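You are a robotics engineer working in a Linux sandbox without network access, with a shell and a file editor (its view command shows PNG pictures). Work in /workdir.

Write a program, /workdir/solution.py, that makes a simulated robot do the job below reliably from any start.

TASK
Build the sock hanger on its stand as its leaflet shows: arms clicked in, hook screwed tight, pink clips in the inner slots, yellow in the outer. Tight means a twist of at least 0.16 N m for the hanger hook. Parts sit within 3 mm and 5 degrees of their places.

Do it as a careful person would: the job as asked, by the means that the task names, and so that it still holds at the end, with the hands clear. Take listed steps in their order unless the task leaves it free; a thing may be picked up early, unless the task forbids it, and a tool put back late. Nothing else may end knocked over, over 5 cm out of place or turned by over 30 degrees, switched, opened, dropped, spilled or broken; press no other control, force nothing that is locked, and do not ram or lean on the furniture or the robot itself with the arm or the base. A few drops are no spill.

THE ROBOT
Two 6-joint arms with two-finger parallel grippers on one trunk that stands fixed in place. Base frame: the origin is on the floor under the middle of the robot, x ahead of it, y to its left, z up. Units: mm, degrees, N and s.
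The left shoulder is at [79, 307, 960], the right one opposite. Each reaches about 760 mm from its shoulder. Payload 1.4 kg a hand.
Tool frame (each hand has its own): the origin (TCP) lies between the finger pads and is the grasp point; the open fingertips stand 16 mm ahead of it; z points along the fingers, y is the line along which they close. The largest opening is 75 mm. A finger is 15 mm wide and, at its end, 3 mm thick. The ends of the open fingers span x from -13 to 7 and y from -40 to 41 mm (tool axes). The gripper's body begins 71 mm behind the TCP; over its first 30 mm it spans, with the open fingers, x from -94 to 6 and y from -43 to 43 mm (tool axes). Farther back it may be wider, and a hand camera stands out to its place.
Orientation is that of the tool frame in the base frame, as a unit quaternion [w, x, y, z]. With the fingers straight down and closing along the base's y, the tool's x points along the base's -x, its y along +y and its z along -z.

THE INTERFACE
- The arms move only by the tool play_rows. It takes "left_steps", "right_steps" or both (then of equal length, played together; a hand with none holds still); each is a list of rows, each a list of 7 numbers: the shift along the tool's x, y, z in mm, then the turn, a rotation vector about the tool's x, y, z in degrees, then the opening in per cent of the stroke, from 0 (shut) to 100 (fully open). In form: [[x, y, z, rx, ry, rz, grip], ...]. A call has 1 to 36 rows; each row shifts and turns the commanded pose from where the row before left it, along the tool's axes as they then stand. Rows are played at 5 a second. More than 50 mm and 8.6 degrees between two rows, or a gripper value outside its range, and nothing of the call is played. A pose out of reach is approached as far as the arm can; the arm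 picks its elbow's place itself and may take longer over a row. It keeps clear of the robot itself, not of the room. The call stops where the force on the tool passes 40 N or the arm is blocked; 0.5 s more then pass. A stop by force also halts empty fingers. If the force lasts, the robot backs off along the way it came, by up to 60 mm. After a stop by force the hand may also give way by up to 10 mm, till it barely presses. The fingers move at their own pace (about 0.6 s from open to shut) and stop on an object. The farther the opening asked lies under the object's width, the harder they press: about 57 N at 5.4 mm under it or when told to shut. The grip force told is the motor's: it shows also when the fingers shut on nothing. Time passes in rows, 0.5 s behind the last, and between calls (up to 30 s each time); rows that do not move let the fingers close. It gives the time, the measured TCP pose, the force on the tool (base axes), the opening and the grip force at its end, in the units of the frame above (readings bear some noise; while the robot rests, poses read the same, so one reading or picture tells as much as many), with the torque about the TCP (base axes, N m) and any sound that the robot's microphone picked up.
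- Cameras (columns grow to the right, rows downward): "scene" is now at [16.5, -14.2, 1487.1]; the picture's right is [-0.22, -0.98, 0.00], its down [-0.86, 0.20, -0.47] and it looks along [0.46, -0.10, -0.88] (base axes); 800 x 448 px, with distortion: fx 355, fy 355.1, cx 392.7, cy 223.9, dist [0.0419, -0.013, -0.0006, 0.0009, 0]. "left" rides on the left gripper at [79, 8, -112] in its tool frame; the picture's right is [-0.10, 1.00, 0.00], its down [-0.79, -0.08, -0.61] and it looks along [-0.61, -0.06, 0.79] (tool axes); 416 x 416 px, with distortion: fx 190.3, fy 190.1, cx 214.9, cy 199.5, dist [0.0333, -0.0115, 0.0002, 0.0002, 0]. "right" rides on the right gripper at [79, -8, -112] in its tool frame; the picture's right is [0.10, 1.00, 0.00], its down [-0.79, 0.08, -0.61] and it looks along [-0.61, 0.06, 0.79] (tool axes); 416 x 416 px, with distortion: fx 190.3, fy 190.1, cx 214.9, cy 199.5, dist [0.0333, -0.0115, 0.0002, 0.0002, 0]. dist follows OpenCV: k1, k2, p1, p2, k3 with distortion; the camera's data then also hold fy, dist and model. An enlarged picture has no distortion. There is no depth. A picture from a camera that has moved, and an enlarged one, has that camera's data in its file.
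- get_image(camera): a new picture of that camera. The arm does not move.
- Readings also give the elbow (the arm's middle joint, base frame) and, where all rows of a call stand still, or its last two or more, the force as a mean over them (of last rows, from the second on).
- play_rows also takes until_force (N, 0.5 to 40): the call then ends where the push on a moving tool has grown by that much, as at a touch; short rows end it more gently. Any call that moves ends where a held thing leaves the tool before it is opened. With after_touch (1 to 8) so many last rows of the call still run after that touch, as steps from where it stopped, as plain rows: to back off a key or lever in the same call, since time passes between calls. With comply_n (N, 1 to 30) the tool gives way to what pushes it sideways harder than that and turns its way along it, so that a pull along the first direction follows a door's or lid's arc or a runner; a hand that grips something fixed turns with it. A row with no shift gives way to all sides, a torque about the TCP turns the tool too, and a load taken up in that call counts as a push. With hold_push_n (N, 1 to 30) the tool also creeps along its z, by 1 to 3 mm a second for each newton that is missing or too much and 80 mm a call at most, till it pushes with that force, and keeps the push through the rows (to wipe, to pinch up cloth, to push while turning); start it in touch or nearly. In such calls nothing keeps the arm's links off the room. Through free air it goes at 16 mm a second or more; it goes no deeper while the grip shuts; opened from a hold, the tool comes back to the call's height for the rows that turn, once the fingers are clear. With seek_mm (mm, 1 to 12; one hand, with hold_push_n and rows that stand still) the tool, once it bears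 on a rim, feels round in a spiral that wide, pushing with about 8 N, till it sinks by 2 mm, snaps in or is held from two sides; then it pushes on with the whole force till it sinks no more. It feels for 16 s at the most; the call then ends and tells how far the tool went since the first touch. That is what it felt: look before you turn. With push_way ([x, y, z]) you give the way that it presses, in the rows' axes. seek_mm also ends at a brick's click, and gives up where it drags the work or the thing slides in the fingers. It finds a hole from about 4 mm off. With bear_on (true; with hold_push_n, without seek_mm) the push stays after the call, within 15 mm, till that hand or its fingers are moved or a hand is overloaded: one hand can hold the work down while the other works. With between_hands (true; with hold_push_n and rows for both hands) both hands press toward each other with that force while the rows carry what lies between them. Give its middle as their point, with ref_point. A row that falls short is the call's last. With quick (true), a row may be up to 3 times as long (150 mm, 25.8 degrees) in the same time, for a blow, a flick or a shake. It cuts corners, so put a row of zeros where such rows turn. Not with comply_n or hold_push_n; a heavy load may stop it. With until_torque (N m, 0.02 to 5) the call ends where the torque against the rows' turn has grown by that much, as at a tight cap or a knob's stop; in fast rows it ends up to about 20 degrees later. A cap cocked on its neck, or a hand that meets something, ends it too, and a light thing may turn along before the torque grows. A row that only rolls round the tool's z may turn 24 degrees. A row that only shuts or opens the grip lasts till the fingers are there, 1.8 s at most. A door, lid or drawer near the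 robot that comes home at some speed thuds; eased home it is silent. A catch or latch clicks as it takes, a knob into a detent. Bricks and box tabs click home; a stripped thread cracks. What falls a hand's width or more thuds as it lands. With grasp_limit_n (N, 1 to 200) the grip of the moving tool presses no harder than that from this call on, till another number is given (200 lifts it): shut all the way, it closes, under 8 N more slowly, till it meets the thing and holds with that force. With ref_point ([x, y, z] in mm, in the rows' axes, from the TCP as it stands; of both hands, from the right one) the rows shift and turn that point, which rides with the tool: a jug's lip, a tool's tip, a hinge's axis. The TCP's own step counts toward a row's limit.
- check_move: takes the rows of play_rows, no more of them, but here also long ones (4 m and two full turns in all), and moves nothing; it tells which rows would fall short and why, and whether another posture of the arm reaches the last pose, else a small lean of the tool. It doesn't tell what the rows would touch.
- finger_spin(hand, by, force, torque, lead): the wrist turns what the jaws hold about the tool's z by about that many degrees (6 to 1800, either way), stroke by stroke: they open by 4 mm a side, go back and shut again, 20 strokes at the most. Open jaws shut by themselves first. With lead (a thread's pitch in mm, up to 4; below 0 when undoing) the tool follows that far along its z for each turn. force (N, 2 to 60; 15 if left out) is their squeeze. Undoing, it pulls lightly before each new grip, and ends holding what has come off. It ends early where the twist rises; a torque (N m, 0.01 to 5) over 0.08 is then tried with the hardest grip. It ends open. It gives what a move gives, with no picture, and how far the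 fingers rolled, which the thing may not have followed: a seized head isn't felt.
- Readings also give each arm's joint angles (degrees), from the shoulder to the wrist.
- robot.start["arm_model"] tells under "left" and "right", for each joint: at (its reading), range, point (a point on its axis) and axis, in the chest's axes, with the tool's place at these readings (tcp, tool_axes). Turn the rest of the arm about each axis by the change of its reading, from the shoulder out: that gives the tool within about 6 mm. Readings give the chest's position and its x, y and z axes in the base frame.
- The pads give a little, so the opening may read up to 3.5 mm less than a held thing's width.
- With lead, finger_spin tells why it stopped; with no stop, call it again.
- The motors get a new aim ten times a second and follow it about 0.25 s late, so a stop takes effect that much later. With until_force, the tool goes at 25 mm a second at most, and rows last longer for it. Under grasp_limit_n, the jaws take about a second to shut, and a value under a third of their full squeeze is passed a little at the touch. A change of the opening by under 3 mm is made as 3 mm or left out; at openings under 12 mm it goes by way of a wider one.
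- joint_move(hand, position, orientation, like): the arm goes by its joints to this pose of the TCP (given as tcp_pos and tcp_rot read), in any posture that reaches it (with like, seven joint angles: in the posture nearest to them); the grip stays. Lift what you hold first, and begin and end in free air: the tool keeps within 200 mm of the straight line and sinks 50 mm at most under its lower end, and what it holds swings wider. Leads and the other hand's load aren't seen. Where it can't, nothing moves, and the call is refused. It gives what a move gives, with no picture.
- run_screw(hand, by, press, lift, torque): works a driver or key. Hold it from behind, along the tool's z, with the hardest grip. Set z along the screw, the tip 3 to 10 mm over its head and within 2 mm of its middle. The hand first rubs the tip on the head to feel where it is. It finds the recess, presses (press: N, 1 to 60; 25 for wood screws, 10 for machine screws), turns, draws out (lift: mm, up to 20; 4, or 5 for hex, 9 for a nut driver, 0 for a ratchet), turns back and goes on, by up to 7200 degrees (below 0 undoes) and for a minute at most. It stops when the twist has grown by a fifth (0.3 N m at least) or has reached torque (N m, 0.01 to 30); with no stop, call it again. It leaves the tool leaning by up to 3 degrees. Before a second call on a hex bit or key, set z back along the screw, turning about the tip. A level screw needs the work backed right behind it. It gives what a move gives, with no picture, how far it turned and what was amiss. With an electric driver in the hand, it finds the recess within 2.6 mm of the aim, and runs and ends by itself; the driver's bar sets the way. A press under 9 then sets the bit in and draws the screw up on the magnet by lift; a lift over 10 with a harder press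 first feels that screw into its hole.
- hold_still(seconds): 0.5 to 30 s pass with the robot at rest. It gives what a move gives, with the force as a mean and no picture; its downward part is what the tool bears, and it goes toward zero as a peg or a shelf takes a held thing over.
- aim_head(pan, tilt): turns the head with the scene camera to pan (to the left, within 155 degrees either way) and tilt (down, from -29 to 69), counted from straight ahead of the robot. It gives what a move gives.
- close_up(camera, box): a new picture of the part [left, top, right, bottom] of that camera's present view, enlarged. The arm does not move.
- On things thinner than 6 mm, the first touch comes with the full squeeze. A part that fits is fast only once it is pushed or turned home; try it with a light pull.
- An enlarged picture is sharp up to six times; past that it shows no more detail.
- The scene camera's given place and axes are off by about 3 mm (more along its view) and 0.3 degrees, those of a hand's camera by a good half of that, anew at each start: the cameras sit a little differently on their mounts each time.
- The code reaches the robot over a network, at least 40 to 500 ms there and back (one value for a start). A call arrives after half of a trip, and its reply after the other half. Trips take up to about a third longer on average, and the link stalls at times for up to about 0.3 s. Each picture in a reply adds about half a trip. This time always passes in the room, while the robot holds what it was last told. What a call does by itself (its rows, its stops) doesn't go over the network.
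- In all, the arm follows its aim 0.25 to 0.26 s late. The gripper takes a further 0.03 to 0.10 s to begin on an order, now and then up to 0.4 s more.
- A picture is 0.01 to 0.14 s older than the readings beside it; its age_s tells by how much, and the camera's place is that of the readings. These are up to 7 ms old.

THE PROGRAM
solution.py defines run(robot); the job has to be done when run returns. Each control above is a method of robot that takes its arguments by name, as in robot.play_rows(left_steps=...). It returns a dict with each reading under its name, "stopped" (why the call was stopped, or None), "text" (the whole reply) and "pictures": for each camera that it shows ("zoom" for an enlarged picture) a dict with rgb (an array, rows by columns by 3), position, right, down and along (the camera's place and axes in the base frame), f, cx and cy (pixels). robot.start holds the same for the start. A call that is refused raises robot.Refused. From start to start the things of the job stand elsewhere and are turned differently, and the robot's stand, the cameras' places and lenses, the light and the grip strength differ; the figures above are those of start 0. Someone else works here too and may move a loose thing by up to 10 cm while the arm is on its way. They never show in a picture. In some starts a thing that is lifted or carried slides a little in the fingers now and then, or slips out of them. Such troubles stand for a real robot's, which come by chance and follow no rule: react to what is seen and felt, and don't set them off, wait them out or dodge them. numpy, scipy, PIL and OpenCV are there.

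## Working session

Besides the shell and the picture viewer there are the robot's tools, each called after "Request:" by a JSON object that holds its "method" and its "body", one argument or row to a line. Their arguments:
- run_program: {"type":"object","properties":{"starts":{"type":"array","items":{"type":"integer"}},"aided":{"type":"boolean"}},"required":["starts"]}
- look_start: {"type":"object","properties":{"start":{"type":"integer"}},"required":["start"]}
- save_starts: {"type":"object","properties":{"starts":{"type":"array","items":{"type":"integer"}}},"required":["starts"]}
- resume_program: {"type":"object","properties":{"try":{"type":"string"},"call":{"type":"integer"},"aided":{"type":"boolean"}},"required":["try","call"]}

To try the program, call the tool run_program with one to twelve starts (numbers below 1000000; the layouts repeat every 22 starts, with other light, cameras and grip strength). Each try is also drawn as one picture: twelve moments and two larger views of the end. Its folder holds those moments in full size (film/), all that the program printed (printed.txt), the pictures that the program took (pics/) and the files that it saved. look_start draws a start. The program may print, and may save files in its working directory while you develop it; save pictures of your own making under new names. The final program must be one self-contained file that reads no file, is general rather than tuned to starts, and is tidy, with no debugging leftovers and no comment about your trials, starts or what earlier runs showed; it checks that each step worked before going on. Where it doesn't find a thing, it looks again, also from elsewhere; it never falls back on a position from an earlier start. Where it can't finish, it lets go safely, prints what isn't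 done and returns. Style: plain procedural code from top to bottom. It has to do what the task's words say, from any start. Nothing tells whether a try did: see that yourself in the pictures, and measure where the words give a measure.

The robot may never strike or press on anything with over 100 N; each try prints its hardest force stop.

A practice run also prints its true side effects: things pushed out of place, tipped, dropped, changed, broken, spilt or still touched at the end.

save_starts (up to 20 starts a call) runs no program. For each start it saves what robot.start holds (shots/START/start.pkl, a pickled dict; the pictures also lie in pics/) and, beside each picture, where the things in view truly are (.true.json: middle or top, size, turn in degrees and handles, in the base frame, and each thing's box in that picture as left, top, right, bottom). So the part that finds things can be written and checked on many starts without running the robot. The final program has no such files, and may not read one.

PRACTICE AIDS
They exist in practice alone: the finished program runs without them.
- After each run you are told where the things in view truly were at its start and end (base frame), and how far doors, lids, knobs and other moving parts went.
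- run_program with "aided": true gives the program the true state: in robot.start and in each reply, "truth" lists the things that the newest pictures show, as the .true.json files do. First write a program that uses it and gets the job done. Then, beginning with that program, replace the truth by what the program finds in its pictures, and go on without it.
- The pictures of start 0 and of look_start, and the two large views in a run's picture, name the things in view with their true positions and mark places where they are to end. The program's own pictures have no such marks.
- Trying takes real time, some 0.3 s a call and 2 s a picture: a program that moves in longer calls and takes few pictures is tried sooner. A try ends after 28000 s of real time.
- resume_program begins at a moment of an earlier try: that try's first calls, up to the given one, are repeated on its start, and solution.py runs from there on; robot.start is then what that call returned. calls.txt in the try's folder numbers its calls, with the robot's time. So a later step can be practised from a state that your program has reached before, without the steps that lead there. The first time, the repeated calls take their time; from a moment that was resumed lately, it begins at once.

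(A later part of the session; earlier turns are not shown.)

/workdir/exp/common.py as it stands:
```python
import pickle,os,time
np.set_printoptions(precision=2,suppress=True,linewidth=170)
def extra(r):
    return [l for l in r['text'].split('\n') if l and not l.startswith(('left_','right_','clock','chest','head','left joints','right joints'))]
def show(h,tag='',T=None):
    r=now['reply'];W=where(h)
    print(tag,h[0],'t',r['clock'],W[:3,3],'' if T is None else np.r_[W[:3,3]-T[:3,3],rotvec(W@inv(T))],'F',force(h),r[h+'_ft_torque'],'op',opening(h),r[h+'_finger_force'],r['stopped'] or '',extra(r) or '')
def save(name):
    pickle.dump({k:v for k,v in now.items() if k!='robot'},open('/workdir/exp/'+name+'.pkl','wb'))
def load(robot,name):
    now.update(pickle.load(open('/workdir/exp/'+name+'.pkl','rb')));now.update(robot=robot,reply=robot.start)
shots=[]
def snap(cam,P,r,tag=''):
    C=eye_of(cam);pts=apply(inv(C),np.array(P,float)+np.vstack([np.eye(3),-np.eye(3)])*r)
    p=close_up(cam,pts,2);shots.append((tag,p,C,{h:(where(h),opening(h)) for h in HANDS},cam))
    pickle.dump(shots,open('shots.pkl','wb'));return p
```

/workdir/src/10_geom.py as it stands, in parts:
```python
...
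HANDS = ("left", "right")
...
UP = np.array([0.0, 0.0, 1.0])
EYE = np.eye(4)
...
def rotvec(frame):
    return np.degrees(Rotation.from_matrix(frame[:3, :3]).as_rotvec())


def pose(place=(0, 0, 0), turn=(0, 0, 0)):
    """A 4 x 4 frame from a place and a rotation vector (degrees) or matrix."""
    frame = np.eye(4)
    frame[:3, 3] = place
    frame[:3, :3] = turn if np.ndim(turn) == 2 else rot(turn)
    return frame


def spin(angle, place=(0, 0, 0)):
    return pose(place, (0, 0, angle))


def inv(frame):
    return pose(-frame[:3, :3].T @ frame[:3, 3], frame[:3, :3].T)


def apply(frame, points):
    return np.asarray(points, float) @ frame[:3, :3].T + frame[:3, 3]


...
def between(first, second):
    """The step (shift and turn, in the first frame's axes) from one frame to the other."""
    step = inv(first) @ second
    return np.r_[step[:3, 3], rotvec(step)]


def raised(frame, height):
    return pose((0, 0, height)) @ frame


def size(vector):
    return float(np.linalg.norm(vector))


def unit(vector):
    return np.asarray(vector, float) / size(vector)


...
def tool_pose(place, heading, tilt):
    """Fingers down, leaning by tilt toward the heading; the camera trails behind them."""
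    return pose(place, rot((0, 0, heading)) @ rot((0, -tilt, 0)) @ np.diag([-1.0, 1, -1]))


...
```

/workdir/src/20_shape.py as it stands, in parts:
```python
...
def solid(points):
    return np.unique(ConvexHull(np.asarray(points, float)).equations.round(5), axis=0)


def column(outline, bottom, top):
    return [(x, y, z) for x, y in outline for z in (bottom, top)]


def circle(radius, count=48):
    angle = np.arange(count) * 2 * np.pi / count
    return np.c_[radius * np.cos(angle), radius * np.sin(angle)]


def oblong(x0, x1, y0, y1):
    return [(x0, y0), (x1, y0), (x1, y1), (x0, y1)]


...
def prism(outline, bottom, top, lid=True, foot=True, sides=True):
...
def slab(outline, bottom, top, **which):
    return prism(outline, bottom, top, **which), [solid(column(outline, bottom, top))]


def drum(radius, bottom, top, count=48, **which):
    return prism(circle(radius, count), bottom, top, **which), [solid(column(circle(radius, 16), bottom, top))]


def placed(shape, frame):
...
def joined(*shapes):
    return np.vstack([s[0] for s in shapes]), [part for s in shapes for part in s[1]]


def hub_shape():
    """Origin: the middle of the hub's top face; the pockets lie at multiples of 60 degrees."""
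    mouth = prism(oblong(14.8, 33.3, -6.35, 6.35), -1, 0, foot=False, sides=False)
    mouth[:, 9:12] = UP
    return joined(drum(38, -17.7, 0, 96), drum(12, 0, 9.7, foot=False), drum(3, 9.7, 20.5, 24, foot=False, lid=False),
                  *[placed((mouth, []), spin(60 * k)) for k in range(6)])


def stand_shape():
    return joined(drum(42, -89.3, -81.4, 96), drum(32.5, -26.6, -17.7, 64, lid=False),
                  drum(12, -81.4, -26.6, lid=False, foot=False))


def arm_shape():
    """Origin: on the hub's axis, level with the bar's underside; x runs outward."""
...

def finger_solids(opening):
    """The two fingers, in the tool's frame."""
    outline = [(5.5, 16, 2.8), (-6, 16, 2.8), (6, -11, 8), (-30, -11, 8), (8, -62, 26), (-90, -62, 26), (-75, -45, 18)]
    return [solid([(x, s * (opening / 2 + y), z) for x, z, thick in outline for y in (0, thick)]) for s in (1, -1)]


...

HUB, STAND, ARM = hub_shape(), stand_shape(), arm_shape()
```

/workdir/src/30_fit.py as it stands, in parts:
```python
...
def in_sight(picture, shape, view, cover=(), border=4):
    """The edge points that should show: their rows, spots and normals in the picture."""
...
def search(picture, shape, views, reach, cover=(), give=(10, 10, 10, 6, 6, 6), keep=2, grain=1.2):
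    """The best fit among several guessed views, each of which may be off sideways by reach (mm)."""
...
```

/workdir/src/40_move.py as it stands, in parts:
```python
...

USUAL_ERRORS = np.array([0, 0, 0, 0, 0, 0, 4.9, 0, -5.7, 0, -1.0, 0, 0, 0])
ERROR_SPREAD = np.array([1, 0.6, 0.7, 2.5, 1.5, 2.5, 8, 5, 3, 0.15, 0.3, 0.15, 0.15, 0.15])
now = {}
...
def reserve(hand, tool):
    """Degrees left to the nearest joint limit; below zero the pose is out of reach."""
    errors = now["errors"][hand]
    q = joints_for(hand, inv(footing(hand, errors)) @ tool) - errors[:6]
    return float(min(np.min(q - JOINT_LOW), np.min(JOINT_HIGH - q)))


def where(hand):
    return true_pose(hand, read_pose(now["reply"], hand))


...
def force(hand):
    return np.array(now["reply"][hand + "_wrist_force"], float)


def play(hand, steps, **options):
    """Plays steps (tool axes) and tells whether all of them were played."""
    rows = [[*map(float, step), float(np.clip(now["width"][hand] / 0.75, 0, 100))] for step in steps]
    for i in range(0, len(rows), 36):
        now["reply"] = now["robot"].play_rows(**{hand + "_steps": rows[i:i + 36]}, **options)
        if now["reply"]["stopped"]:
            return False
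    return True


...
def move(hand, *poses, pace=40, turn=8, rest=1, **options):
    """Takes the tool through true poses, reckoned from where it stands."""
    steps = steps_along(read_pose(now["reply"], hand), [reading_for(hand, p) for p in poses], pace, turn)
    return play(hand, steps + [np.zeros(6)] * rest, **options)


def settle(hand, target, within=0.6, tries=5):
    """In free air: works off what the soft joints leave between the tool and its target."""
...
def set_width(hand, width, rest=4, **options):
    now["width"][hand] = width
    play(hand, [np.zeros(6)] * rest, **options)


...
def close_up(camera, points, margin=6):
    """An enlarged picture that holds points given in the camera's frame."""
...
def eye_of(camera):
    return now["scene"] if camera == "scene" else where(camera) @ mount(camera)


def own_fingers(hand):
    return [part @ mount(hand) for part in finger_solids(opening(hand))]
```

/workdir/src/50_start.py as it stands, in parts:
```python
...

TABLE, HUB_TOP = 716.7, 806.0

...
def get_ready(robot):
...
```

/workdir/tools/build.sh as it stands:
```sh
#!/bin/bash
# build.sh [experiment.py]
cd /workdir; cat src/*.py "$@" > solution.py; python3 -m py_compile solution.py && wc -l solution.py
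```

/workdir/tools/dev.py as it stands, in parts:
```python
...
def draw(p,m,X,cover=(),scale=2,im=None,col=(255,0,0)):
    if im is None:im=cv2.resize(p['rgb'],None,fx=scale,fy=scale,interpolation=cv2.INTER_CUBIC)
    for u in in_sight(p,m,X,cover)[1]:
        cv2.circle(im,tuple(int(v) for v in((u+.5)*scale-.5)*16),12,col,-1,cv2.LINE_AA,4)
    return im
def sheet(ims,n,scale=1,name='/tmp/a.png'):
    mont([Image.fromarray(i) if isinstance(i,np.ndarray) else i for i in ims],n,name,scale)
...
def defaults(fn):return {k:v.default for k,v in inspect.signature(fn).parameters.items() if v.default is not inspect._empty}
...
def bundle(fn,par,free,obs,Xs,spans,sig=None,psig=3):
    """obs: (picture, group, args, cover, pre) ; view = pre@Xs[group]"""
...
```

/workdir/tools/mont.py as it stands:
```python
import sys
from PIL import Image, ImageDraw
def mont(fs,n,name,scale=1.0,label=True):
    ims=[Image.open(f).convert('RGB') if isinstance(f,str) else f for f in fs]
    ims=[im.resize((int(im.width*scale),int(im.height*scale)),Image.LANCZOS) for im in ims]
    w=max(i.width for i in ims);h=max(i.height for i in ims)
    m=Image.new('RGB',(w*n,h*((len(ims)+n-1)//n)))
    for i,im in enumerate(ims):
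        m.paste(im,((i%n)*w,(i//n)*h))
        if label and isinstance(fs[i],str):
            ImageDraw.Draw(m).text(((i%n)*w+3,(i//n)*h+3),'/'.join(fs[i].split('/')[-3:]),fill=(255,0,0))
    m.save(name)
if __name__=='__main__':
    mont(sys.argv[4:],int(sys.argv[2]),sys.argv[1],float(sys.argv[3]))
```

View /tmp/a.png

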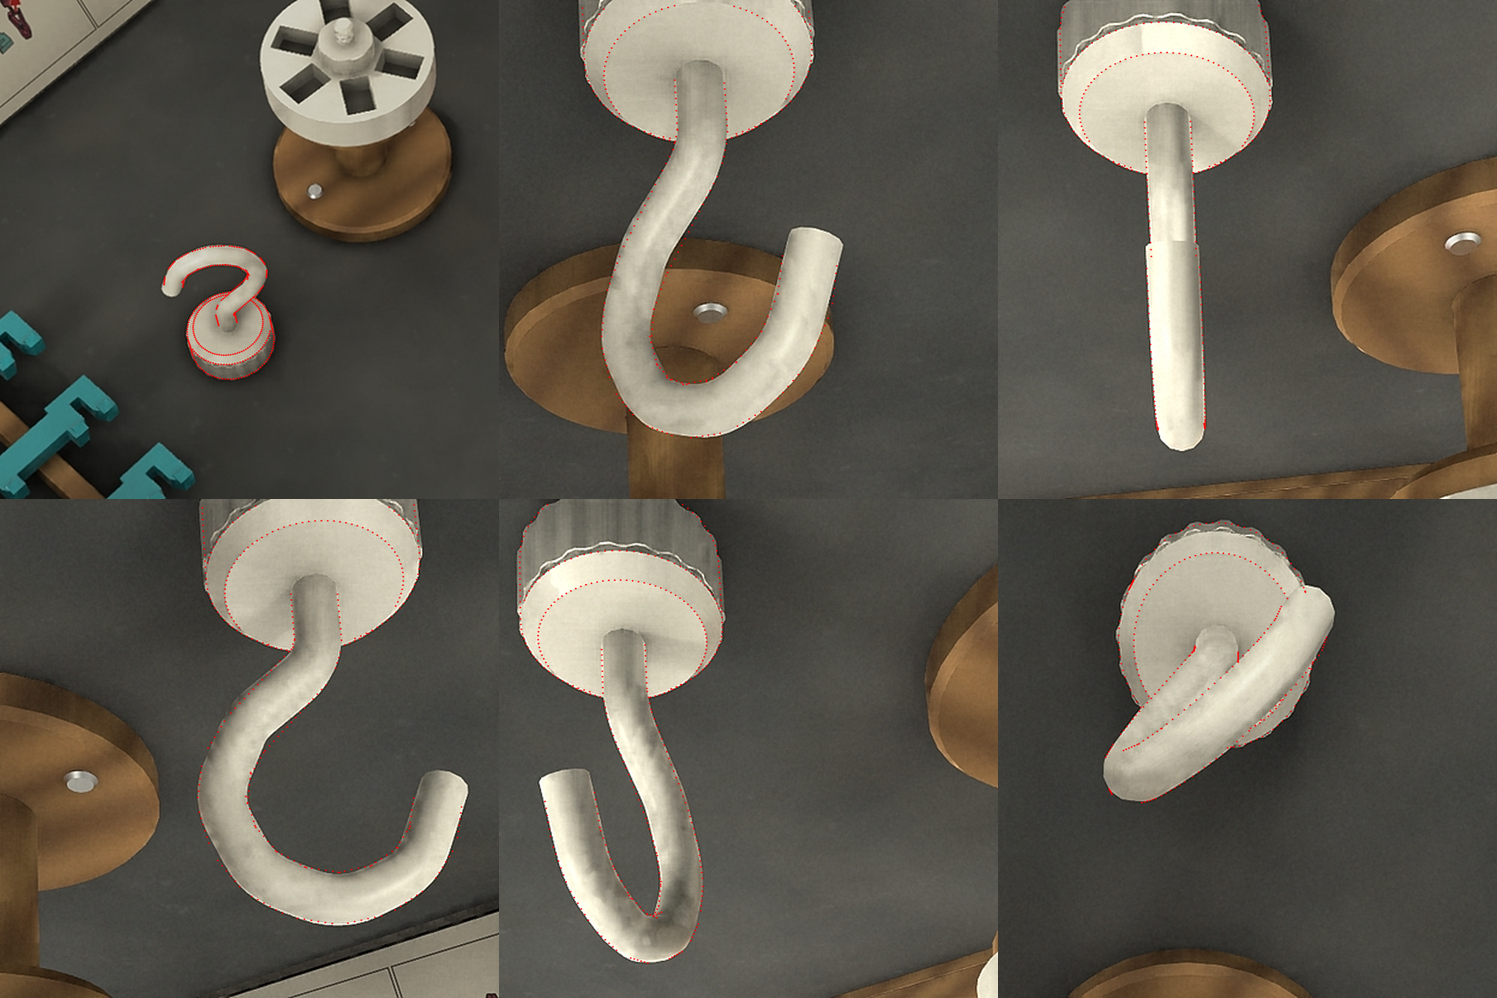

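```bash
cd /workdir; cat > tools/clipfit.py <<'E'
exec(open('/workdir/tools/dev.py').read())
S=pickle.load(open('/workdir/runs/013_start7/shots.pkl','rb'))
def clipm(r=6.5,hh=10.8,rt=5.2,ht=12,rn=1.9,ln=19,cw=8,cd=2.5,zl=-22.5,w0=9,t0=2.6,d=5,zp=-50,wp=5.3,zj=-62,wj=6,ze=-76,we=3.8,wi=2.5):
    side=pose(turn=(90,0,0))
    top=prism(circle(rt,32),hh,ht,foot=False,sides=False);top[:,9:12]=(top[:,9:12]+UP)/2**.5
    parts=[drum(r,0,hh,32),(top,[solid(column(circle(rt,16),0,ht))]),drum(rn,-ln,0,16,lid=False,foot=False),slab(oblong(-cw,cw,-cd,cd),zl-.5,-ln)]
    o=[(wi,zp+2),(0.3,zp-4),(0.3,ze),(we,ze),(wj,zj),(wp,zp),(w0,zl),(w0-t0,zl)]
    E=prism(o,-d,d);E=E[~((abs(E[:,0])<wi-.01)&(E[:,1]>ze+.1))]
    leg=placed((E,[solid(column([(wi,zp+2),(wp,zp),(w0,zl),(w0-t0,zl)],-d,d)),solid(column([(0,zp+2),(0,ze),(we,ze),(wj,zj),(wp,zp)],-d,d))]),side)
    return joined(*parts,leg,placed(leg,spin(180)))
par=defaults(clipm)
Wb=spin(-68,(424,-115,801));G=inv(S[7][3]['right'][0])@Wb
def cover(i):return [s@inv(T)@S[i][2] for T,o in S[i][3].values() for s in finger_solids(o)]
obs=[];Xs=[]
for i in(6,7,8,9,11,13,15):
    W=Wb if i<8 else S[i][3]['right'][0]@G
    f=search(S[i][1],clipm(),[inv(S[i][2])@W@spin(a) for a in(-6,0,6)],5,cover(i),give=(2,2,2,1,1,4));print(i,f['share'],between(inv(S[i][2])@W,f['view']))
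    obs.append((S[i][1],len(Xs),(),cover(i),EYE))
    if i>8:obs.append((S[i+1][1],len(Xs),(),cover(i),EYE))
    Xs.append(f['view'])
for it in range(2):par,Xs,D=bundle(clipm,par,list(par),obs,Xs,(12,8,6,4,3,2),[[1,1,1,1,1,3]]*len(Xs),psig=3)
for i,X in zip((6,7),Xs):print((S[i][2]@X)[:3,3],rotvec(S[i][2]@X))
sheet([draw(p,clipm(**par),Xs[g],c) for p,g,a,c,_ in obs[:6]],3,.6)
E
python3 tools/clipfit.py
```

```text
6 0.5562913907284768 [ 1.65 -1.92 -4.22 -0.64 -0.01 -0.18]
7 0.5652173913043478 [ 2.87 -1.35 -5.25 -1.22 -0.06  0.01]
8 0.5919117647058824 [ 0.39 -2.17 -3.92 -0.03 -1.18 -0.16]
9 0.6805555555555556 [-2.13 -1.16 -6.77  0.01  0.05  1.41]
11 0.6741573033707865 [-2.5  -1.72 -4.27 -0.15  0.54  2.67]
13 0.8019323671497585 [-0.88 -1.41 -4.5   0.08 -0.    0.14]
15 0.6479400749063671 [-1.74 -1.41 -5.06  0.09  0.41  1.17]
{'r': 6.48, 'hh': 10.71, 'rt': 4.98, 'ht': 12.26, 'rn': 1.81, 'ln': 19.55, 'cw': 8.58, 'cd': 2.52, 'zl': -23.33, 'w0': 8.85, 't0': 2.74, 'd': 4.85, 'zp': -49.25, 'wp': 5.74, 'zj': -62.48, 'wj': 6.19, 'ze': -74.01, 'we': 3.85, 'wi': 1.67} share 0.7
{'r': 6.47, 'hh': 10.7, 'rt': 4.97, 'ht': 12.25, 'rn': 1.81, 'ln': 19.59, 'cw': 8.58, 'cd': 2.53, 'zl': -23.4, 'w0': 8.83, 't0': 2.73, 'd': 4.85, 'zp': -49.39, 'wp': 5.74, 'zj': -62.55, 'wj': 6.2, 'ze': -74.04, 'we': 3.85, 'wi': 1.67} share 0.71
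[ 422.66 -117.35  797.45] [  0.09   0.09 -68.41]
[ 423.39 -118.41  796.79] [ -0.14   0.21 -68.03]
```

View /tmp/a.png

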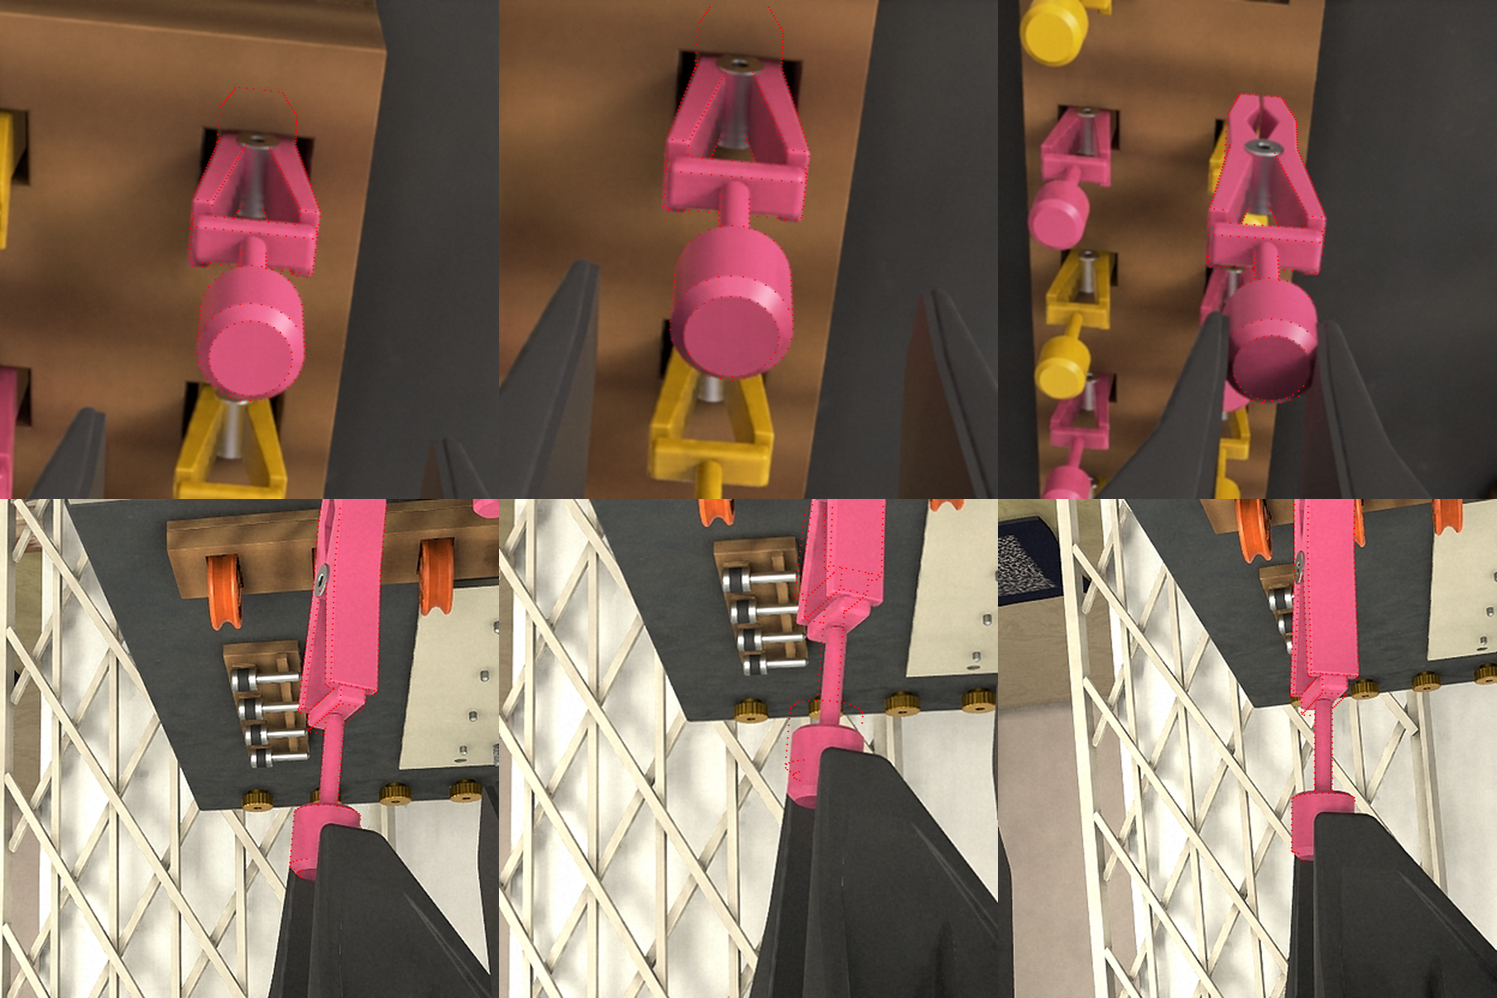

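```bash
cd /workdir/src; python3 - <<'E'
s=open('20_shape.py').read()
s=s.replace('''def finger_solids''','''def bevel(radius, bottom, top):
    """The upper rim of a chamfer."""
    rim = prism(circle(radius, 32), bottom, top, foot=False, sides=False)
    rim[:, 9:12] = (rim[:, 9:12] + UP) / np.sqrt(2)
    return rim, [solid(column(circle(radius, 16), bottom, top))]


def hook_shape():
    """Origin: the middle of the collar's underside; the open side of the loop faces x."""
    parts = [drum(18.3, 0, 13.2), (bevel(15.3, 13.2, 16.2)[0][:0], bevel(15.3, 13.2, 16.2)[1])]
    for a, b in zip(WIRE, WIRE[1:]):
        way = unit(b - a)
        parts.append(placed(drum(4, 0, size(b - a), 16, lid=False, foot=False),
                            pose(a, np.c_[np.cross((0, 1, 0), way), (0, 1, 0), way])))
    return joined(*parts)


def clip_shape():
    """Origin: the middle of the head's underside; x runs along the crossbar."""
    outline = [(1.7, -47.4), (0.3, -53), (0.3, -74), (3.85, -74), (6.2, -62.5), (5.75, -49.4), (8.85, -23.4), (6.1, -23.4)]
    edges = prism(outline, -4.85, 4.85)
    solids = [solid(column(part, -4.85, 4.85)) for part in ([outline[0]] + outline[5:], outline[:6])]
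    leg = placed((edges[(edges[:, 0] > 1.69) | (edges[:, 1] < -73.9)], solids), pose(turn=(90, 0, 0)))
    return joined(drum(6.5, 0, 10.7, 32), bevel(5, 10.7, 12.25), drum(1.8, -19.6, 0, 16, lid=False, foot=False),
                  slab(oblong(-8.6, 8.6, -2.5, 2.5), -23.9, -19.6), leg, placed(leg, spin(180)))


def finger_solids''',1)
s=s.replace("parts = [drum(18.3, 0, 13.2), (bevel(15.3, 13.2, 16.2)[0][:0], bevel(15.3, 13.2, 16.2)[1])]","parts = [drum(18.3, 0, 13.2), (np.zeros((0, 13)), drum(15.3, 13.2, 16.2)[1])]")
s=s.replace("HUB, STAND, ARM = hub_shape(), stand_shape(), arm_shape()","""WIRE = np.array([(0, 0, 16), (0, 0, 26.5), (-1.4, 0, 30.6)]
                + [(17.9 * np.cos(a), 0, 55.8 + 17.9 * np.sin(a)) for a in np.radians(np.linspace(222, -8, 11))])
HUB, STAND, ARM, HOOK, CLIP = hub_shape(), stand_shape(), arm_shape(), hook_shape(), clip_shape()""")
open('20_shape.py','w').write(s)
s=open('50_start.py').read()
s=s.replace("TABLE, HUB_TOP = 716.7, 806.0","TABLE, HUB_TOP = 720.0, 809.5")
open('50_start.py','w').write(s)
s=open('40_move.py').read()
s=s.replace("4.9, 0, -5.7, 0, -1.0","2.1, 0, -2.2, 0, -1.0")
s=s.replace('''        if now["reply"]["stopped"]:
            return False''','''        if now["reply"]["stopped"]:
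            return False''')
s+='''
def sight(camera, shape, guesses, reach, give, cover=(), focus=None):
    """Fits a shape near its guessed frames, off by up to reach (mm); cover lists solids in the base frame."""
    eye = eye_of(camera)
    views = [inv(eye) @ guess for guess in guesses]
    points = np.vstack([apply(view, shape[0][::5, :3] if focus is None else focus) for view in views])
    if np.median(points[:, 2]) < 40:
        return dict(frame=guesses[0], view=views[0], share=0.0, count=0, info=np.zeros((6, 6)))
    picture = close_up(camera, points, 3 + reach * now["lens"][camera]["f"] / np.median(points[:, 2]))
    cover = [part @ eye for part in cover] + (own_fingers(camera) if camera in HANDS else [])
    fit = search(picture, shape, views, reach, cover, give)
    return dict(fit, frame=eye @ fit["view"], picture=picture, cover=cover)

'''
open('40_move.py','w').write(s)
E
cat >> ../exp/common.py <<'E'
def draw(p,m,X,cover=(),scale=2,im=None,col=(255,0,0)):
    if im is None:im=cv2.resize(p['rgb'],None,fx=scale,fy=scale,interpolation=cv2.INTER_CUBIC)
    for u in in_sight(p,m,X,cover)[1]:
        cv2.circle(im,tuple(int(v) for v in((u+.5)*scale-.5)*16),12,col,-1,cv2.LINE_AA,4)
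    return im
_sight=sight;_n=[0]
def sight(camera,shape,guesses,reach,give,cover=(),focus=None):
    f=_sight(camera,shape,guesses,reach,give,cover,focus);_n[0]+=1
    if 'picture' in f:
        im=draw(f['picture'],shape,f['view'],f['cover']);cv2.putText(im,f"{_n[0]} {f['share']:.2f} {f['count']}",(5,30),0,1,(0,255,0),2)
        cv2.imwrite(f'fit{_n[0]:03d}.jpg',im[:,:,::-1])
    print('   fit',_n[0],camera,round(f['share'],2),f['count'],between(guesses[0],f['frame']))
    return f
E
cat > ../exp/m2.py <<'E'
def grip_on(F,x,z,hd,tilt):
    T=F@tool_pose((x,0,z),hd,tilt);return T@pose((-5.5 if tilt>0 else 6 if tilt<0 else 0,0,-16))
def run(robot):
    get_ready(robot);save('s7');h='left';hub=now['hub'];print(now['errors'],len(open('../../exp/m2.py').read()))
    for c,k,gx,tilt in(((402,273),-1,28,25),((370,237),0,34,25)):
        A=spin(-41,(*c,738))@pose((-75.5,1.5,-.35));G=grip_on(EYE,gx,1.5,0,tilt);now['width'][h]=28
        move(h,raised(A@G,120),raised(A@G,25));settle(h,raised(A@G,25))
        A=sight(h,ARM,[A],6,(4,4,3,1,1,3),focus=column(oblong(15,90,-12,9),-10,9))['frame']
        move(h,A@G,pace=10);settle(h,A@G);set_width(h,0);show(h,'grip',A@G)
        move(h,raised(A@G,40),pace=15);move(h,raised(A@G,140))
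        held=inv(where(h))@sight(h,ARM,[where(h)@inv(G)],4,(3,.5,3,1,3,1),focus=column(oblong(15,60,-6,6),-10,9))['frame']
        P=hub@spin(60*k);T=P@inv(held);print('reserve',reserve(h,T))
        move(h,raised(T,60),raised(T,16));settle(h,raised(T,16));show(h,'above',raised(T,16))
        for i in range(2):
            Af=sight(h,ARM,[where(h)@held],2,(1,.5,1,.5,1,.5),focus=column(oblong(15,60,-6,6),-10,9))['frame'];held=inv(where(h))@Af
            Hf=sight(h,HUB,[hub],4,(3,3,3,.5,.5,1),placed(ARM,Af)[1])['frame']
            T=Hf@spin(60*k)@inv(held);print('rel',between(Hf@spin(60*k),Af))
            settle(h,raised(T,14),.4)
        snap(h,hub[:3,3],40,'above')
        for i in range(13):
            play(h,[np.r_[where(h)[:3,:3].T@(0,0,-2.5),0,0,0],np.zeros(6)]);show(h,i,T)
            if i%4==3:snap(h,hub[:3,3],40,'down')
            if now['reply']['stopped'] or force(h)[2]>30:break
        play(h,[np.r_[where(h)[:3,:3].T@(0,0,4),0,0,0],np.zeros(6)]);show(h,'up',T)
        play(h,[np.r_[where(h)[:3,:3].T@(0,0,4),0,0,0],np.zeros(6)]);show(h,'up',T)
        set_width(h,18);show(h,'open',T)
        move(h,raised(T,40),pace=15)
        Hf=sight(h,HUB,[hub],4,(3,3,3,.5,.5,1),placed(ARM,P)[1])['frame'];Af=sight(h,ARM,[P],5,(3,3,3,2,2,2),placed(HUB,hub)[1])['frame'];print('seat',between(Hf@spin(60*k),Af))
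        move(h,pose((-80,30,60))@T)
E
../tools/build.sh exp/common.py exp/m2.py
```

```text
735 solution.py
```

Request:
{"method": "run_program", "body": {
  "starts": [7]
}}

```text
start 7: the program ran to its end; ended at 168 s after 157 calls; force stops 0; side effects: none; picture: runs/014_start7/film.png
truly, at the start (base frame, mm): hanger arm middle [244.0, 93.0, 738.0], turned -41.0 degrees; pink hanger clip middle [424.0, -115.0, 769.0], turned -68.0 degrees; yellow hanger clip middle [441.0, -156.0, 769.0], turned -68.0 degrees; hanger arm middle [275.0, 129.0, 738.0], turned -41.0 degrees; pink hanger clip middle [482.0, -139.0, 769.0], turned -68.0 degrees; yellow hanger clip middle [465.0, -99.0, 769.0], turned -68.0 degrees; hanger arm middle [307.0, 165.0, 738.0], turned -41.0 degrees; pink hanger clip middle [506.0, -82.0, 769.0], turned -68.0 degrees; yellow hanger clip middle [522.0, -123.0, 769.0], turned -68.0 degrees; hanger arm middle [338.0, 201.0, 738.0], turned -41.0 degrees; pink hanger clip middle [563.0, -106.0, 769.0], turned -68.0 degrees; yellow hanger clip middle [546.0, -65.0, 769.0], turned -68.0 degrees; hanger arm middle [370.0, 237.0, 738.0], turned -41.0 degrees; pink hanger clip middle [587.0, -48.0, 769.0], turned -68.0 degrees; yellow hanger clip middle [604.0, -89.0, 769.0], turned -68.0 degrees; hanger arm middle [402.0, 273.0, 738.0], turned -41.0 degrees
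truly, at the end (base frame, mm): hanger arm middle [244.0, 93.0, 738.0], turned -41.0 degrees; pink hanger clip middle [424.0, -115.0, 769.0], turned -68.0 degrees; yellow hanger clip middle [441.0, -156.0, 769.0], turned -68.0 degrees; hanger arm middle [275.0, 129.0, 738.0], turned -41.0 degrees; pink hanger clip middle [482.0, -139.0, 769.0], turned -68.0 degrees; yellow hanger clip middle [465.0, -99.0, 769.0], turned -68.0 degrees; hanger arm middle [307.0, 165.0, 738.0], turned -41.0 degrees; pink hanger clip middle [506.0, -82.0, 769.0], turned -68.0 degrees; yellow hanger clip middle [522.0, -123.0, 769.0], turned -68.0 degrees; hanger arm middle [338.0, 201.0, 738.0], turned -41.0 degrees; pink hanger clip middle [563.0, -106.0, 769.0], turned -68.0 degrees; yellow hanger clip middle [546.0, -65.0, 769.0], turned -68.0 degrees; hanger arm middle [621.0, 114.0, 812.0], turned 15.0 degrees; pink hanger clip middle [587.0, -48.0, 769.0], turned -68.0 degrees; yellow hanger clip middle [604.0, -89.0, 769.0], turned -68.0 degrees; hanger arm middle [600.0, 41.0, 812.0], turned -45.0 degrees
 0.02  0.31  0.07  0.47 -0.03]
   fit 12 left 0.87 590 [ 0.84 -0.86  0.25 -0.03 -0.06 -0.05]
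rel [ 0.62  0.13 18.27 -0.16  0.22  0.03]
   fit 13 left 0.74 87 [-0.23  0.03 -0.43 -0.03 -0.44 -0.05]
   fit 14 left 0.87 582 [ 0.84 -0.93  0.29 -0.   -0.11 -0.08]
rel [-1.08  1.08 11.95  0.27 -0.1  -0.03]
0 l t 148.3 [575.92  99.74 842.25] [-0.78  0.24 13.74  0.16  0.18  0.42] F [-2.5  1.5  1.4] [-0.03, 0.05, 0.01] op 10.7 52.0  
1 l t 149.3 [576.43  99.25 840.6 ] [-0.27 -0.25 12.09  0.09  0.06  0.28] F [ 1.  -0.5  2. ] [0.04, 0.03, -0.01] op 10.7 51.8  
2 l t 150.3 [576.34  99.37 837.9 ] [-0.36 -0.14  9.39  0.09  0.06  0.28] F [-1.8 -0.7  0.9] [0.02, 0.01, 0.02] op 10.7 51.9  
3 l t 151.3 [576.24  98.79 836.54] [-0.45 -0.71  8.03  0.19  0.18  0.31] F [-3.3  1.5  2.1] [-0.03, 0.03, 0.0] op 10.7 51.6  
4 l t 152.5 [576.06  98.62 833.04] [-0.63 -0.89  4.53  0.19  0.18  0.31] F [0.4 0.1 1.8] [-0.01, 0.05, 0.0] op 10.7 52.3  
5 l t 153.5 [576.37  98.53 830.06] [-0.33 -0.97  1.54  0.19  0.29  0.2 ] F [-5.7  2.7  0.8] [-0.04, -0.01, 0.01] op 10.7 52.1  
6 l t 154.5 [576.37  98.54 829.18] [-0.32 -0.96  0.66  0.3   0.31  0.22] F [ 4.8 -0.2  6.1] [-0.11, 0.13, -0.04] op 10.7 52.0  
7 l t 155.5 [576.47  98.84 828.68] [-0.22 -0.67  0.16  0.3   0.31  0.22] F [ 6.  -1.9  8.9] [-0.08, 0.25, -0.07] op 10.7 52.3  
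8 l t 156.7 [576.27  99.23 828.28] [-0.42 -0.27 -0.24  0.3   0.31  0.22] F [ 4.5 -2.7 11.1] [0.01, 0.28, -0.02] op 10.7 52.0  
9 l t 157.7 [576.38  99.04 827.36] [-0.31 -0.46 -1.16  0.32  0.2   0.22] F [ 1.7 -1.5 13. ] [0.02, 0.3, -0.01] op 10.7 51.7  
10 l t 158.7 [576.49  99.24 826.76] [-0.21 -0.26 -1.76  0.34  0.2   0.11] F [ 1.1 -1.  15.4] [0.1, 0.3, 0.07] op 10.7 52.2  
11 l t 159.7 [576.79 100.42 825.86] [ 0.09  0.91 -2.65  0.46  0.12  0.12] F [-0.2 -0.2 18.7] [0.05, 0.31, -0.02] op 10.7 51.7  
12 l t 160.8 [576.8  100.33 824.94] [ 0.1   0.82 -3.57  0.5   0.01  0.01] F [-9.2  2.6 19.9] [0.03, 0.23, -0.01] op 10.7 52.3  
up l t 161.8 [576.9  100.62 826.03] [ 0.2   1.11 -2.49  0.52 -0.1   0.01] F [-7.5  2.5 14.1] [0.03, 0.14, -0.02] op 10.7 52.1  
up l t 162.8 [576.9   99.93 827.02] [ 0.2   0.42 -1.49  0.52 -0.1   0.01] F [-10.7   5.8  10.6] [0.01, 0.06, -0.02] op 10.7 52.2  
open l t 164.4 [578.5  100.01 824.75] [ 1.8   0.51 -3.77  0.44 -0.36 -0.01] F [-6.7  1.5  6.4] [0.13, 0.08, 0.0] op 17.8 0.6  
   fit 15 left 0.87 586 [ 1.48 -0.48  0.55 -0.07 -0.13 -0.13]
   fit 16 left 0.93 280 [ 1.08 -0.3   1.29  0.44 -0.11  0.17]
seat [-0.4   0.18  0.74  0.51  0.03  0.3 ]
```

```bash
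cd /workdir; sed -n 3,36p runs/014_start7/printed.txt | cut -c1-230; python3 tools/mont.py /tmp/a.png 4 .5 runs/014_start7/fit00[1-8].jpg
```

```text
grip l t 69.5 [364.62 305.14 755.62] [ 0.04  0.34  0.04 -0.02 -0.15  0.06] F [ 0.5 -0.7  0.4] [-0.05, 0.04, 0.02] op 10.7 52.1  
   fit 2 left 0.89 85 [ 1.53 -0.29 -0.57 -0.43  0.46 -0.06]
reserve 47.13070875098881
above l t 80.3 [562.63  73.98 844.85] [-0.16 -0.83  0.26 -0.03 -0.17  0.06] F [-0.7  0.  -1.8] [-0.02, 0.01, -0.01] op 10.7 52.3  
   fit 3 left 0.81 85 [-0.03  0.1   0.01  0.25 -0.14 -0.  ]
   fit 4 left 0.94 582 [ 0.05 -1.24  0.56 -0.19 -0.16  0.02]
rel [-0.54  0.   15.65  0.3  -0.04  0.04]
   fit 5 left 0.85 85 [ 0.23 -0.03 -0.18  0.17 -0.11  0.04]
   fit 6 left 0.95 583 [-0.18 -1.38 -0.31 -0.1  -0.09 -0.04]
rel [-0.11 -0.35 14.03  0.29  0.04 -0.09]
0 l t 92.2 [564.12  72.49 842.  ] [ 1.24 -1.07 13.59  0.04  0.02 -0.03] F [-4.   1.2  0.2] [-0.01, 0.02, 0.01] op 10.7 52.4  
1 l t 93.2 [563.33  73.   838.62] [ 0.46 -0.56 10.21 -0.05  0.18  0.04] F [ 1.4 -0.3  1.5] [0.01, 0.05, -0.01] op 10.7 52.3  
2 l t 94.2 [563.54  73.1  836.59] [ 0.67 -0.45  8.19 -0.09  0.07  0.05] F [ 3.1 -0.7  1.4] [0.01, 0.07, 0.03] op 10.7 52.3  
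3 l t 95.2 [563.36  73.03 834.5 ] [ 0.48 -0.53  6.1   0.04  0.02 -0.03] F [-2.1  0.8  0.6] [-0.02, 0.02, 0.04] op 10.7 52.0  
4 l t 96.5 [563.37  72.06 832.69] [ 0.49 -1.5   4.29  0.05  0.02 -0.03] F [-0.7  0.4  1.8] [0.06, 0.03, 0.02] op 10.7 52.4  
5 l t 97.5 [563.38  72.17 829.81] [ 0.5  -1.39  1.4  -0.02  0.16 -0.06] F [-5.7  2.4  0.1] [0.01, 0.06, 0.04] op 10.7 52.0  
6 l t 98.5 [563.68  71.88 829.09] [ 0.8  -1.68  0.68  0.05  0.02 -0.03] F [ 0.1 -0.1  2.8] [0.04, 0.07, 0.01] op 10.7 51.6  
7 l t 99.5 [563.58  71.88 828.41] [ 0.71 -1.67  0.01  0.11  0.11 -0.15] F [ 1.7 -0.9  7.1] [0.13, 0.11, -0.01] op 10.7 52.1  
8 l t 100.6 [563.78  72.37 827.99] [ 0.9  -1.19 -0.41  0.04  0.02 -0.03] F [ 5.5 -0.7 10.4] [0.15, 0.26, 0.01] op 10.7 52.0  
9 l t 101.6 [563.59  71.89 827.29] [ 0.71 -1.67 -1.12  0.05  0.02 -0.03] F [ 3.1  0.1 11.6] [0.22, 0.26, 0.0] op 10.7 51.7  
10 l t 102.6 [563.69  72.09 826.27] [ 0.82 -1.47 -2.14  0.   -0.08 -0.02] F [-1.6  1.1 13.9] [0.19, 0.16, 0.0] op 10.7 52.1  
11 l t 103.6 [563.41  72.08 825.56] [ 0.53 -1.47 -2.85 -0.09 -0.07 -0.19] F [ 1.1  0.  18.2] [0.2, 0.28, 0.0] op 10.7 51.9  
12 l t 104.8 [563.5   72.19 825.06] [ 0.63 -1.37 -3.35 -0.1  -0.04 -0.04] F [-7.8  3.5 18.8] [0.18, 0.19, 0.03] op 10.7 51.8  
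up l t 105.8 [563.8   72.18 825.96] [ 0.92 -1.38 -2.45 -0.1  -0.04 -0.04] F [-9.6  4.7 12.5] [0.1, 0.05, 0.02] op 10.7 52.2  
up l t 106.8 [564.28  73.14 827.06] [ 1.4  -0.42 -1.34 -0.13 -0.03  0.07] F [-4.7  2.   8.8] [0.09, 0.02, 0.01] op 10.7 51.3  
open l t 108.2 [564.89  72.65 825.33] [ 2.01 -0.91 -3.08 -0.16 -0.16 -0.07] F [2.4 0.2 7.6] [0.1, 0.12, 0.04] op 17.8 0.6  
   fit 7 left 0.95 588 [ 0.54 -0.85  0.3  -0.18 -0.08  0.06]
   fit 8 left 0.9 289 [ 0.89 -0.23  1.64  0.57 -0.22  0.46]
seat [-0.11 -0.27  1.35  0.59 -0.02  0.39]
   fit 9 left 0.9 298 [-0.17 -1.49  0.02  0.29 -0.   -0.16]
grip l t 125.2 [336.65 265.52 756.38] [-0.45  0.15  0.38 -0.02  0.03 -0.05] F [1.6 0.2 0.2] [0.04, 0.01, 0.04] op 10.7 52.2  
   fit 10 left 0.9 86 [ 0.79 -0.04 -0.27  0.25 -0.12 -0.03]
reserve 39.76106035982217
above l t 136.1 [576.91  99.9  846.4 ] [ 1.14 -0.37  2.38 -0.17 -0.37  0.01] F [-4.3  1.9 -1.8] [0.01, -0.04, 0.05] op 10.7 51.9  
```

View /tmp/a.png

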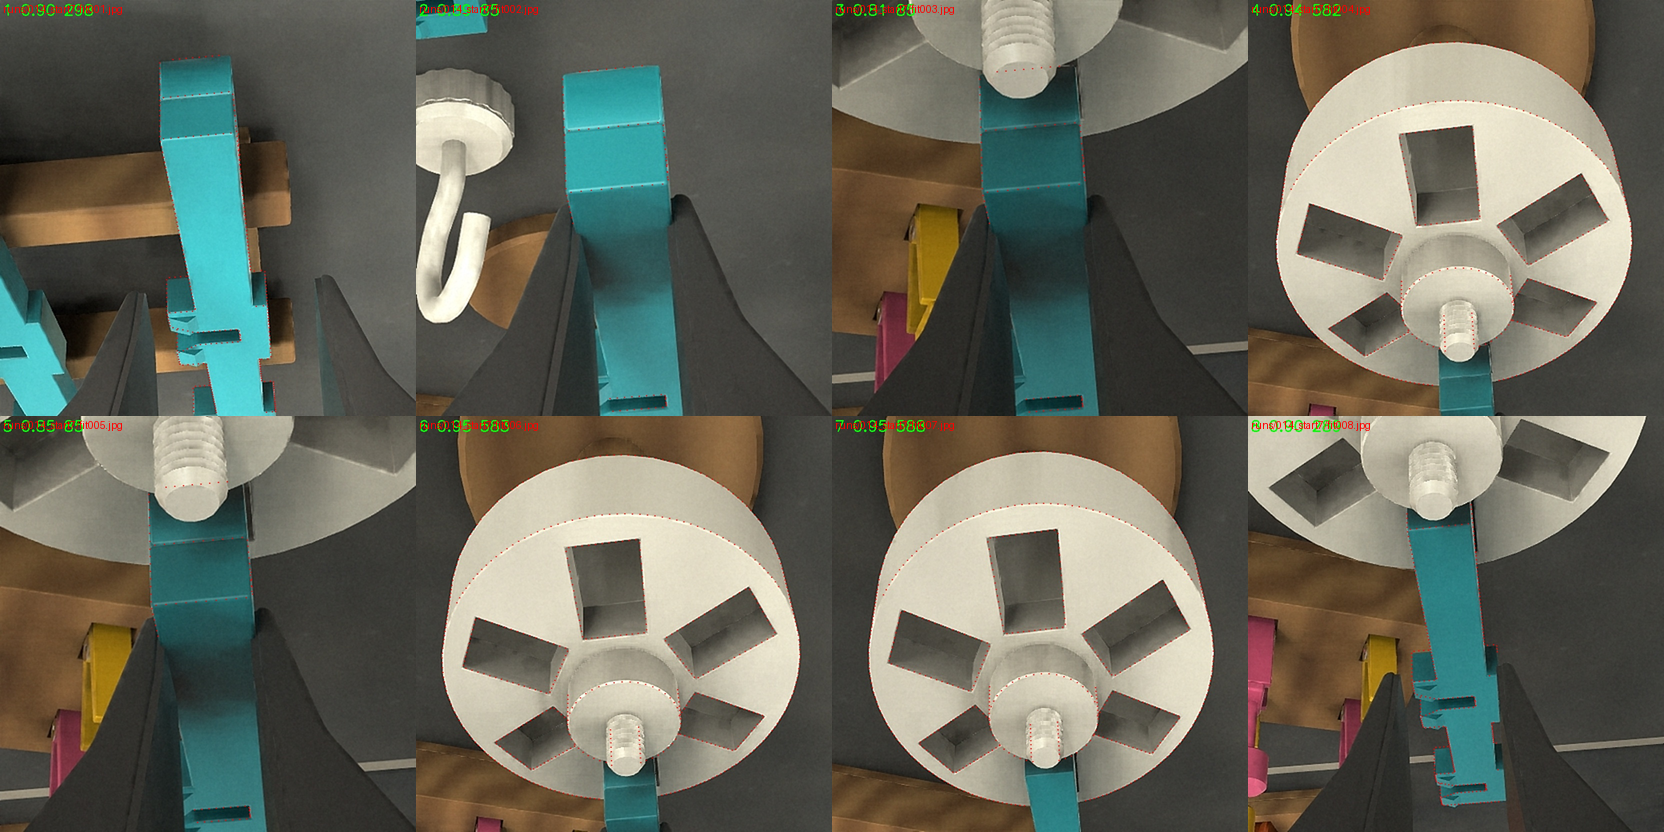

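```bash
cd /workdir; grep -E " (98.5|104.8) s" runs/014_start7/calls.txt; cat > exp/m3.py <<'E'
def run(robot):
    load(robot,'s7');h='left';hub=now['hub'];now['width'][h]=0;T=where(h);P=hub@spin(-60)
    show(h,'start',T)
    for n in(15,20,25,30):
        play(h,[np.zeros(6)]*8,hold_push_n=n,push_way=[float(v) for v in where(h)[:3,:3].T@(0,0,-1)]);show(h,n,T)
        if 'click' in now['reply']['text']:break
    print(now['reply']['text'])
    for i in range(3):
        play(h,[np.r_[where(h)[:3,:3].T@(0,0,4),0,0,0],np.zeros(6)]);show(h,'up',T)
    set_width(h,18);show(h,'open',T)
    move(h,raised(T,40),pace=15)
    Hf=sight(h,HUB,[hub],4,(3,3,3,.5,.5,1),placed(ARM,P)[1])['frame'];Af=sight(h,ARM,[P],5,(3,3,3,2,2,2),placed(HUB,hub)[1])['frame'];print('seat',between(Hf@spin(-60),Af))
E
tools/build.sh exp/common.py exp/m3.py
```

```text
83 98.5 s play_rows
91 104.8 s play_rows
718 solution.py
```

Request:
{"method": "resume_program", "body": {
  "try": "runs/014_start7",
  "call": 83
}}

```text
start 7: the program ran to its end; ended at 114 s after 11 calls; force stops 0; side effects: none; picture: runs/015_start7/film.png
truly, at the start (base frame, mm): hanger arm middle [244.0, 93.0, 738.0], turned -41.0 degrees; pink hanger clip middle [424.0, -115.0, 769.0], turned -68.0 degrees; yellow hanger clip middle [441.0, -156.0, 769.0], turned -68.0 degrees; hanger arm middle [275.0, 129.0, 738.0], turned -41.0 degrees; pink hanger clip middle [482.0, -139.0, 769.0], turned -68.0 degrees; yellow hanger clip middle [465.0, -99.0, 769.0], turned -68.0 degrees; hanger arm middle [307.0, 165.0, 738.0], turned -41.0 degrees; pink hanger clip middle [506.0, -82.0, 769.0], turned -68.0 degrees; yellow hanger clip middle [522.0, -123.0, 769.0], turned -68.0 degrees; hanger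 arm middle [338.0, 201.0, 738.0], turned -41.0 degrees; pink hanger clip middle [563.0, -106.0, 769.0], turned -68.0 degrees; yellow hanger clip middle [546.0, -65.0, 769.0], turned -68.0 degrees; hanger arm middle [370.0, 237.0, 738.0], turned -41.0 degrees; pink hanger clip middle [587.0, -48.0, 769.0], turned -68.0 degrees; yellow hanger clip middle [604.0, -89.0, 769.0], turned -68.0 degrees; hanger arm middle [402.0, 273.0, 738.0], turned -41.0 degrees
truly, at the end (base frame, mm): hanger arm middle [244.0, 93.0, 738.0], turned -41.0 degrees; pink hanger clip middle [424.0, -115.0, 769.0], turned -68.0 degrees; yellow hanger clip middle [441.0, -156.0, 769.0], turned -68.0 degrees; hanger arm middle [275.0, 129.0, 738.0], turned -41.0 degrees; pink hanger clip middle [482.0, -139.0, 769.0], turned -68.0 degrees; yellow hanger clip middle [465.0, -99.0, 769.0], turned -68.0 degrees; hanger arm middle [307.0, 165.0, 738.0], turned -41.0 degrees; pink hanger clip middle [506.0, -82.0, 769.0], turned -68.0 degrees; yellow hanger clip middle [522.0, -123.0, 769.0], turned -68.0 degrees; hanger arm middle [338.0, 201.0, 738.0], turned -41.0 degrees; pink hanger clip middle [563.0, -106.0, 769.0], turned -68.0 degrees; yellow hanger clip middle [546.0, -65.0, 769.0], turned -68.0 degrees; hanger arm middle [370.0, 237.0, 738.0], turned -41.0 degrees; pink hanger clip middle [587.0, -48.0, 769.0], turned -68.0 degrees; yellow hanger clip middle [604.0, -89.0, 769.0], turned -68.0 degrees; hanger arm middle [601.0, 42.0, 810.0], turned -44.0 degrees
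start l t 98.5 [563.68  71.88 828.99] [0. 0. 0. 0. 0. 0.] F [0.7 0.4 3.2] [0.06, 0.1, 0.05] op 10.7 52.1  
15 l t 100.7 [563.41  71.59 825.95] [-0.27 -0.29 -3.04 -0.14 -0.09 -0.15] F [ 1.   1.2 16.4] [0.17, 0.28, 0.01] op 10.7 51.8  
20 l t 102.9 [563.51  71.6  824.65] [-0.17 -0.28 -4.34 -0.14 -0.09 -0.15] F [-2.7  1.7 21.4] [0.24, 0.31, 0.04] op 10.7 52.2  
25 l t 105.1 [562.82  71.92 822.58] [-0.86  0.04 -6.41 -0.1   0.04 -0.02] F [-3.9  3.7 25.8] [0.27, 0.26, 0.03] op 10.7 52.0  ['heard: snap']
30 l t 107.3 [562.23  72.04 818.42] [ -1.45   0.17 -10.57  -0.14   0.32   0.09] F [-6.5  3.9 29.9] [0.24, 0.22, 0.0] op 10.7 52.3  
clock: 107.3
left_tcp_pos: [563.9, 69.5, 826.1]
left_tcp_rot: [0.226, 0.352, 0.903, -0.102]
left_wrist_force: [-6.5, 3.9, 29.9]
left_mean force: [-7.24, 5.07, 28.56]
left_ft_torque: [0.24, 0.22, 0.0]
left_opening: 10.7
left_finger_force: 52.3
left_joint angles: [22.7, 55.1, 0.0, 60.5, 37.7, 79.2, -17.4]
left_elbow: [278.0, 209.0, 1110.8]
right_tcp_pos: [259.2, -484.4, 1012.1]
right_tcp_rot: [0.119, 0.088, 0.988, -0.034]
right_wrist_force: [0.6, -0.8, 0.2]
right_mean force: [-0.15, -0.01, 0.0]
right_ft_torque: [-0.03, 0.04, 0.0]
right_opening: 75.0
right_finger_force: 0.0
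right_joint angles: [-41.0, -3.8, 0.0, 100.1, 70.3, 85.2, -30.2]
right_elbow: [62.0, -301.9, 1223.1]
left joints allow a turn about the tool's z of: [100.0, -140.0]
chest position: [-0.7, 0.2, 960.1]
chest axes: [[1.0, 0.0, 0.0007], [0.0, 1.0, -0.0001], [-0.0007, 0.0001, 1.0]]
head pan, tilt: [0.1, 55.0]
up l t 108.3 [563.02  71.72 821.86] [-0.66 -0.16 -7.12 -0.23  0.09  0.07] F [-6.9  5.7 27. ] [0.12, 0.17, -0.02] op 10.7 52.0  
up l t 109.3 [563.21  72.   822.94] [-0.47  0.12 -6.04 -0.27 -0.01  0.08] F [-9.1  5.  22.3] [0.12, 0.11, -0.01] op 10.7 51.5  
up l t 110.3 [563.11  71.8  823.94] [-0.57 -0.08 -5.04 -0.27 -0.01  0.08] F [-10.5   6.6  17.8] [0.05, 0.07, -0.02] op 10.7 51.9  
open l t 111.7 [565.33  70.87 822.77] [ 1.65 -1.01 -6.22 -0.62 -0.64 -0.06] F [-7.4  5.2 13.8] [0.03, 0.13, -0.01] op 18.3 2.0  
   fit 1 left 0.95 587 [ 0.12 -1.38  0.07 -0.11 -0.1   0.5 ]
   fit 2 left 0.88 260 [ 1.21 -0.56  0.41  0.58 -0.11  0.73]
seat [-0.04  0.03  0.34  0.54  0.04  0.23]
```

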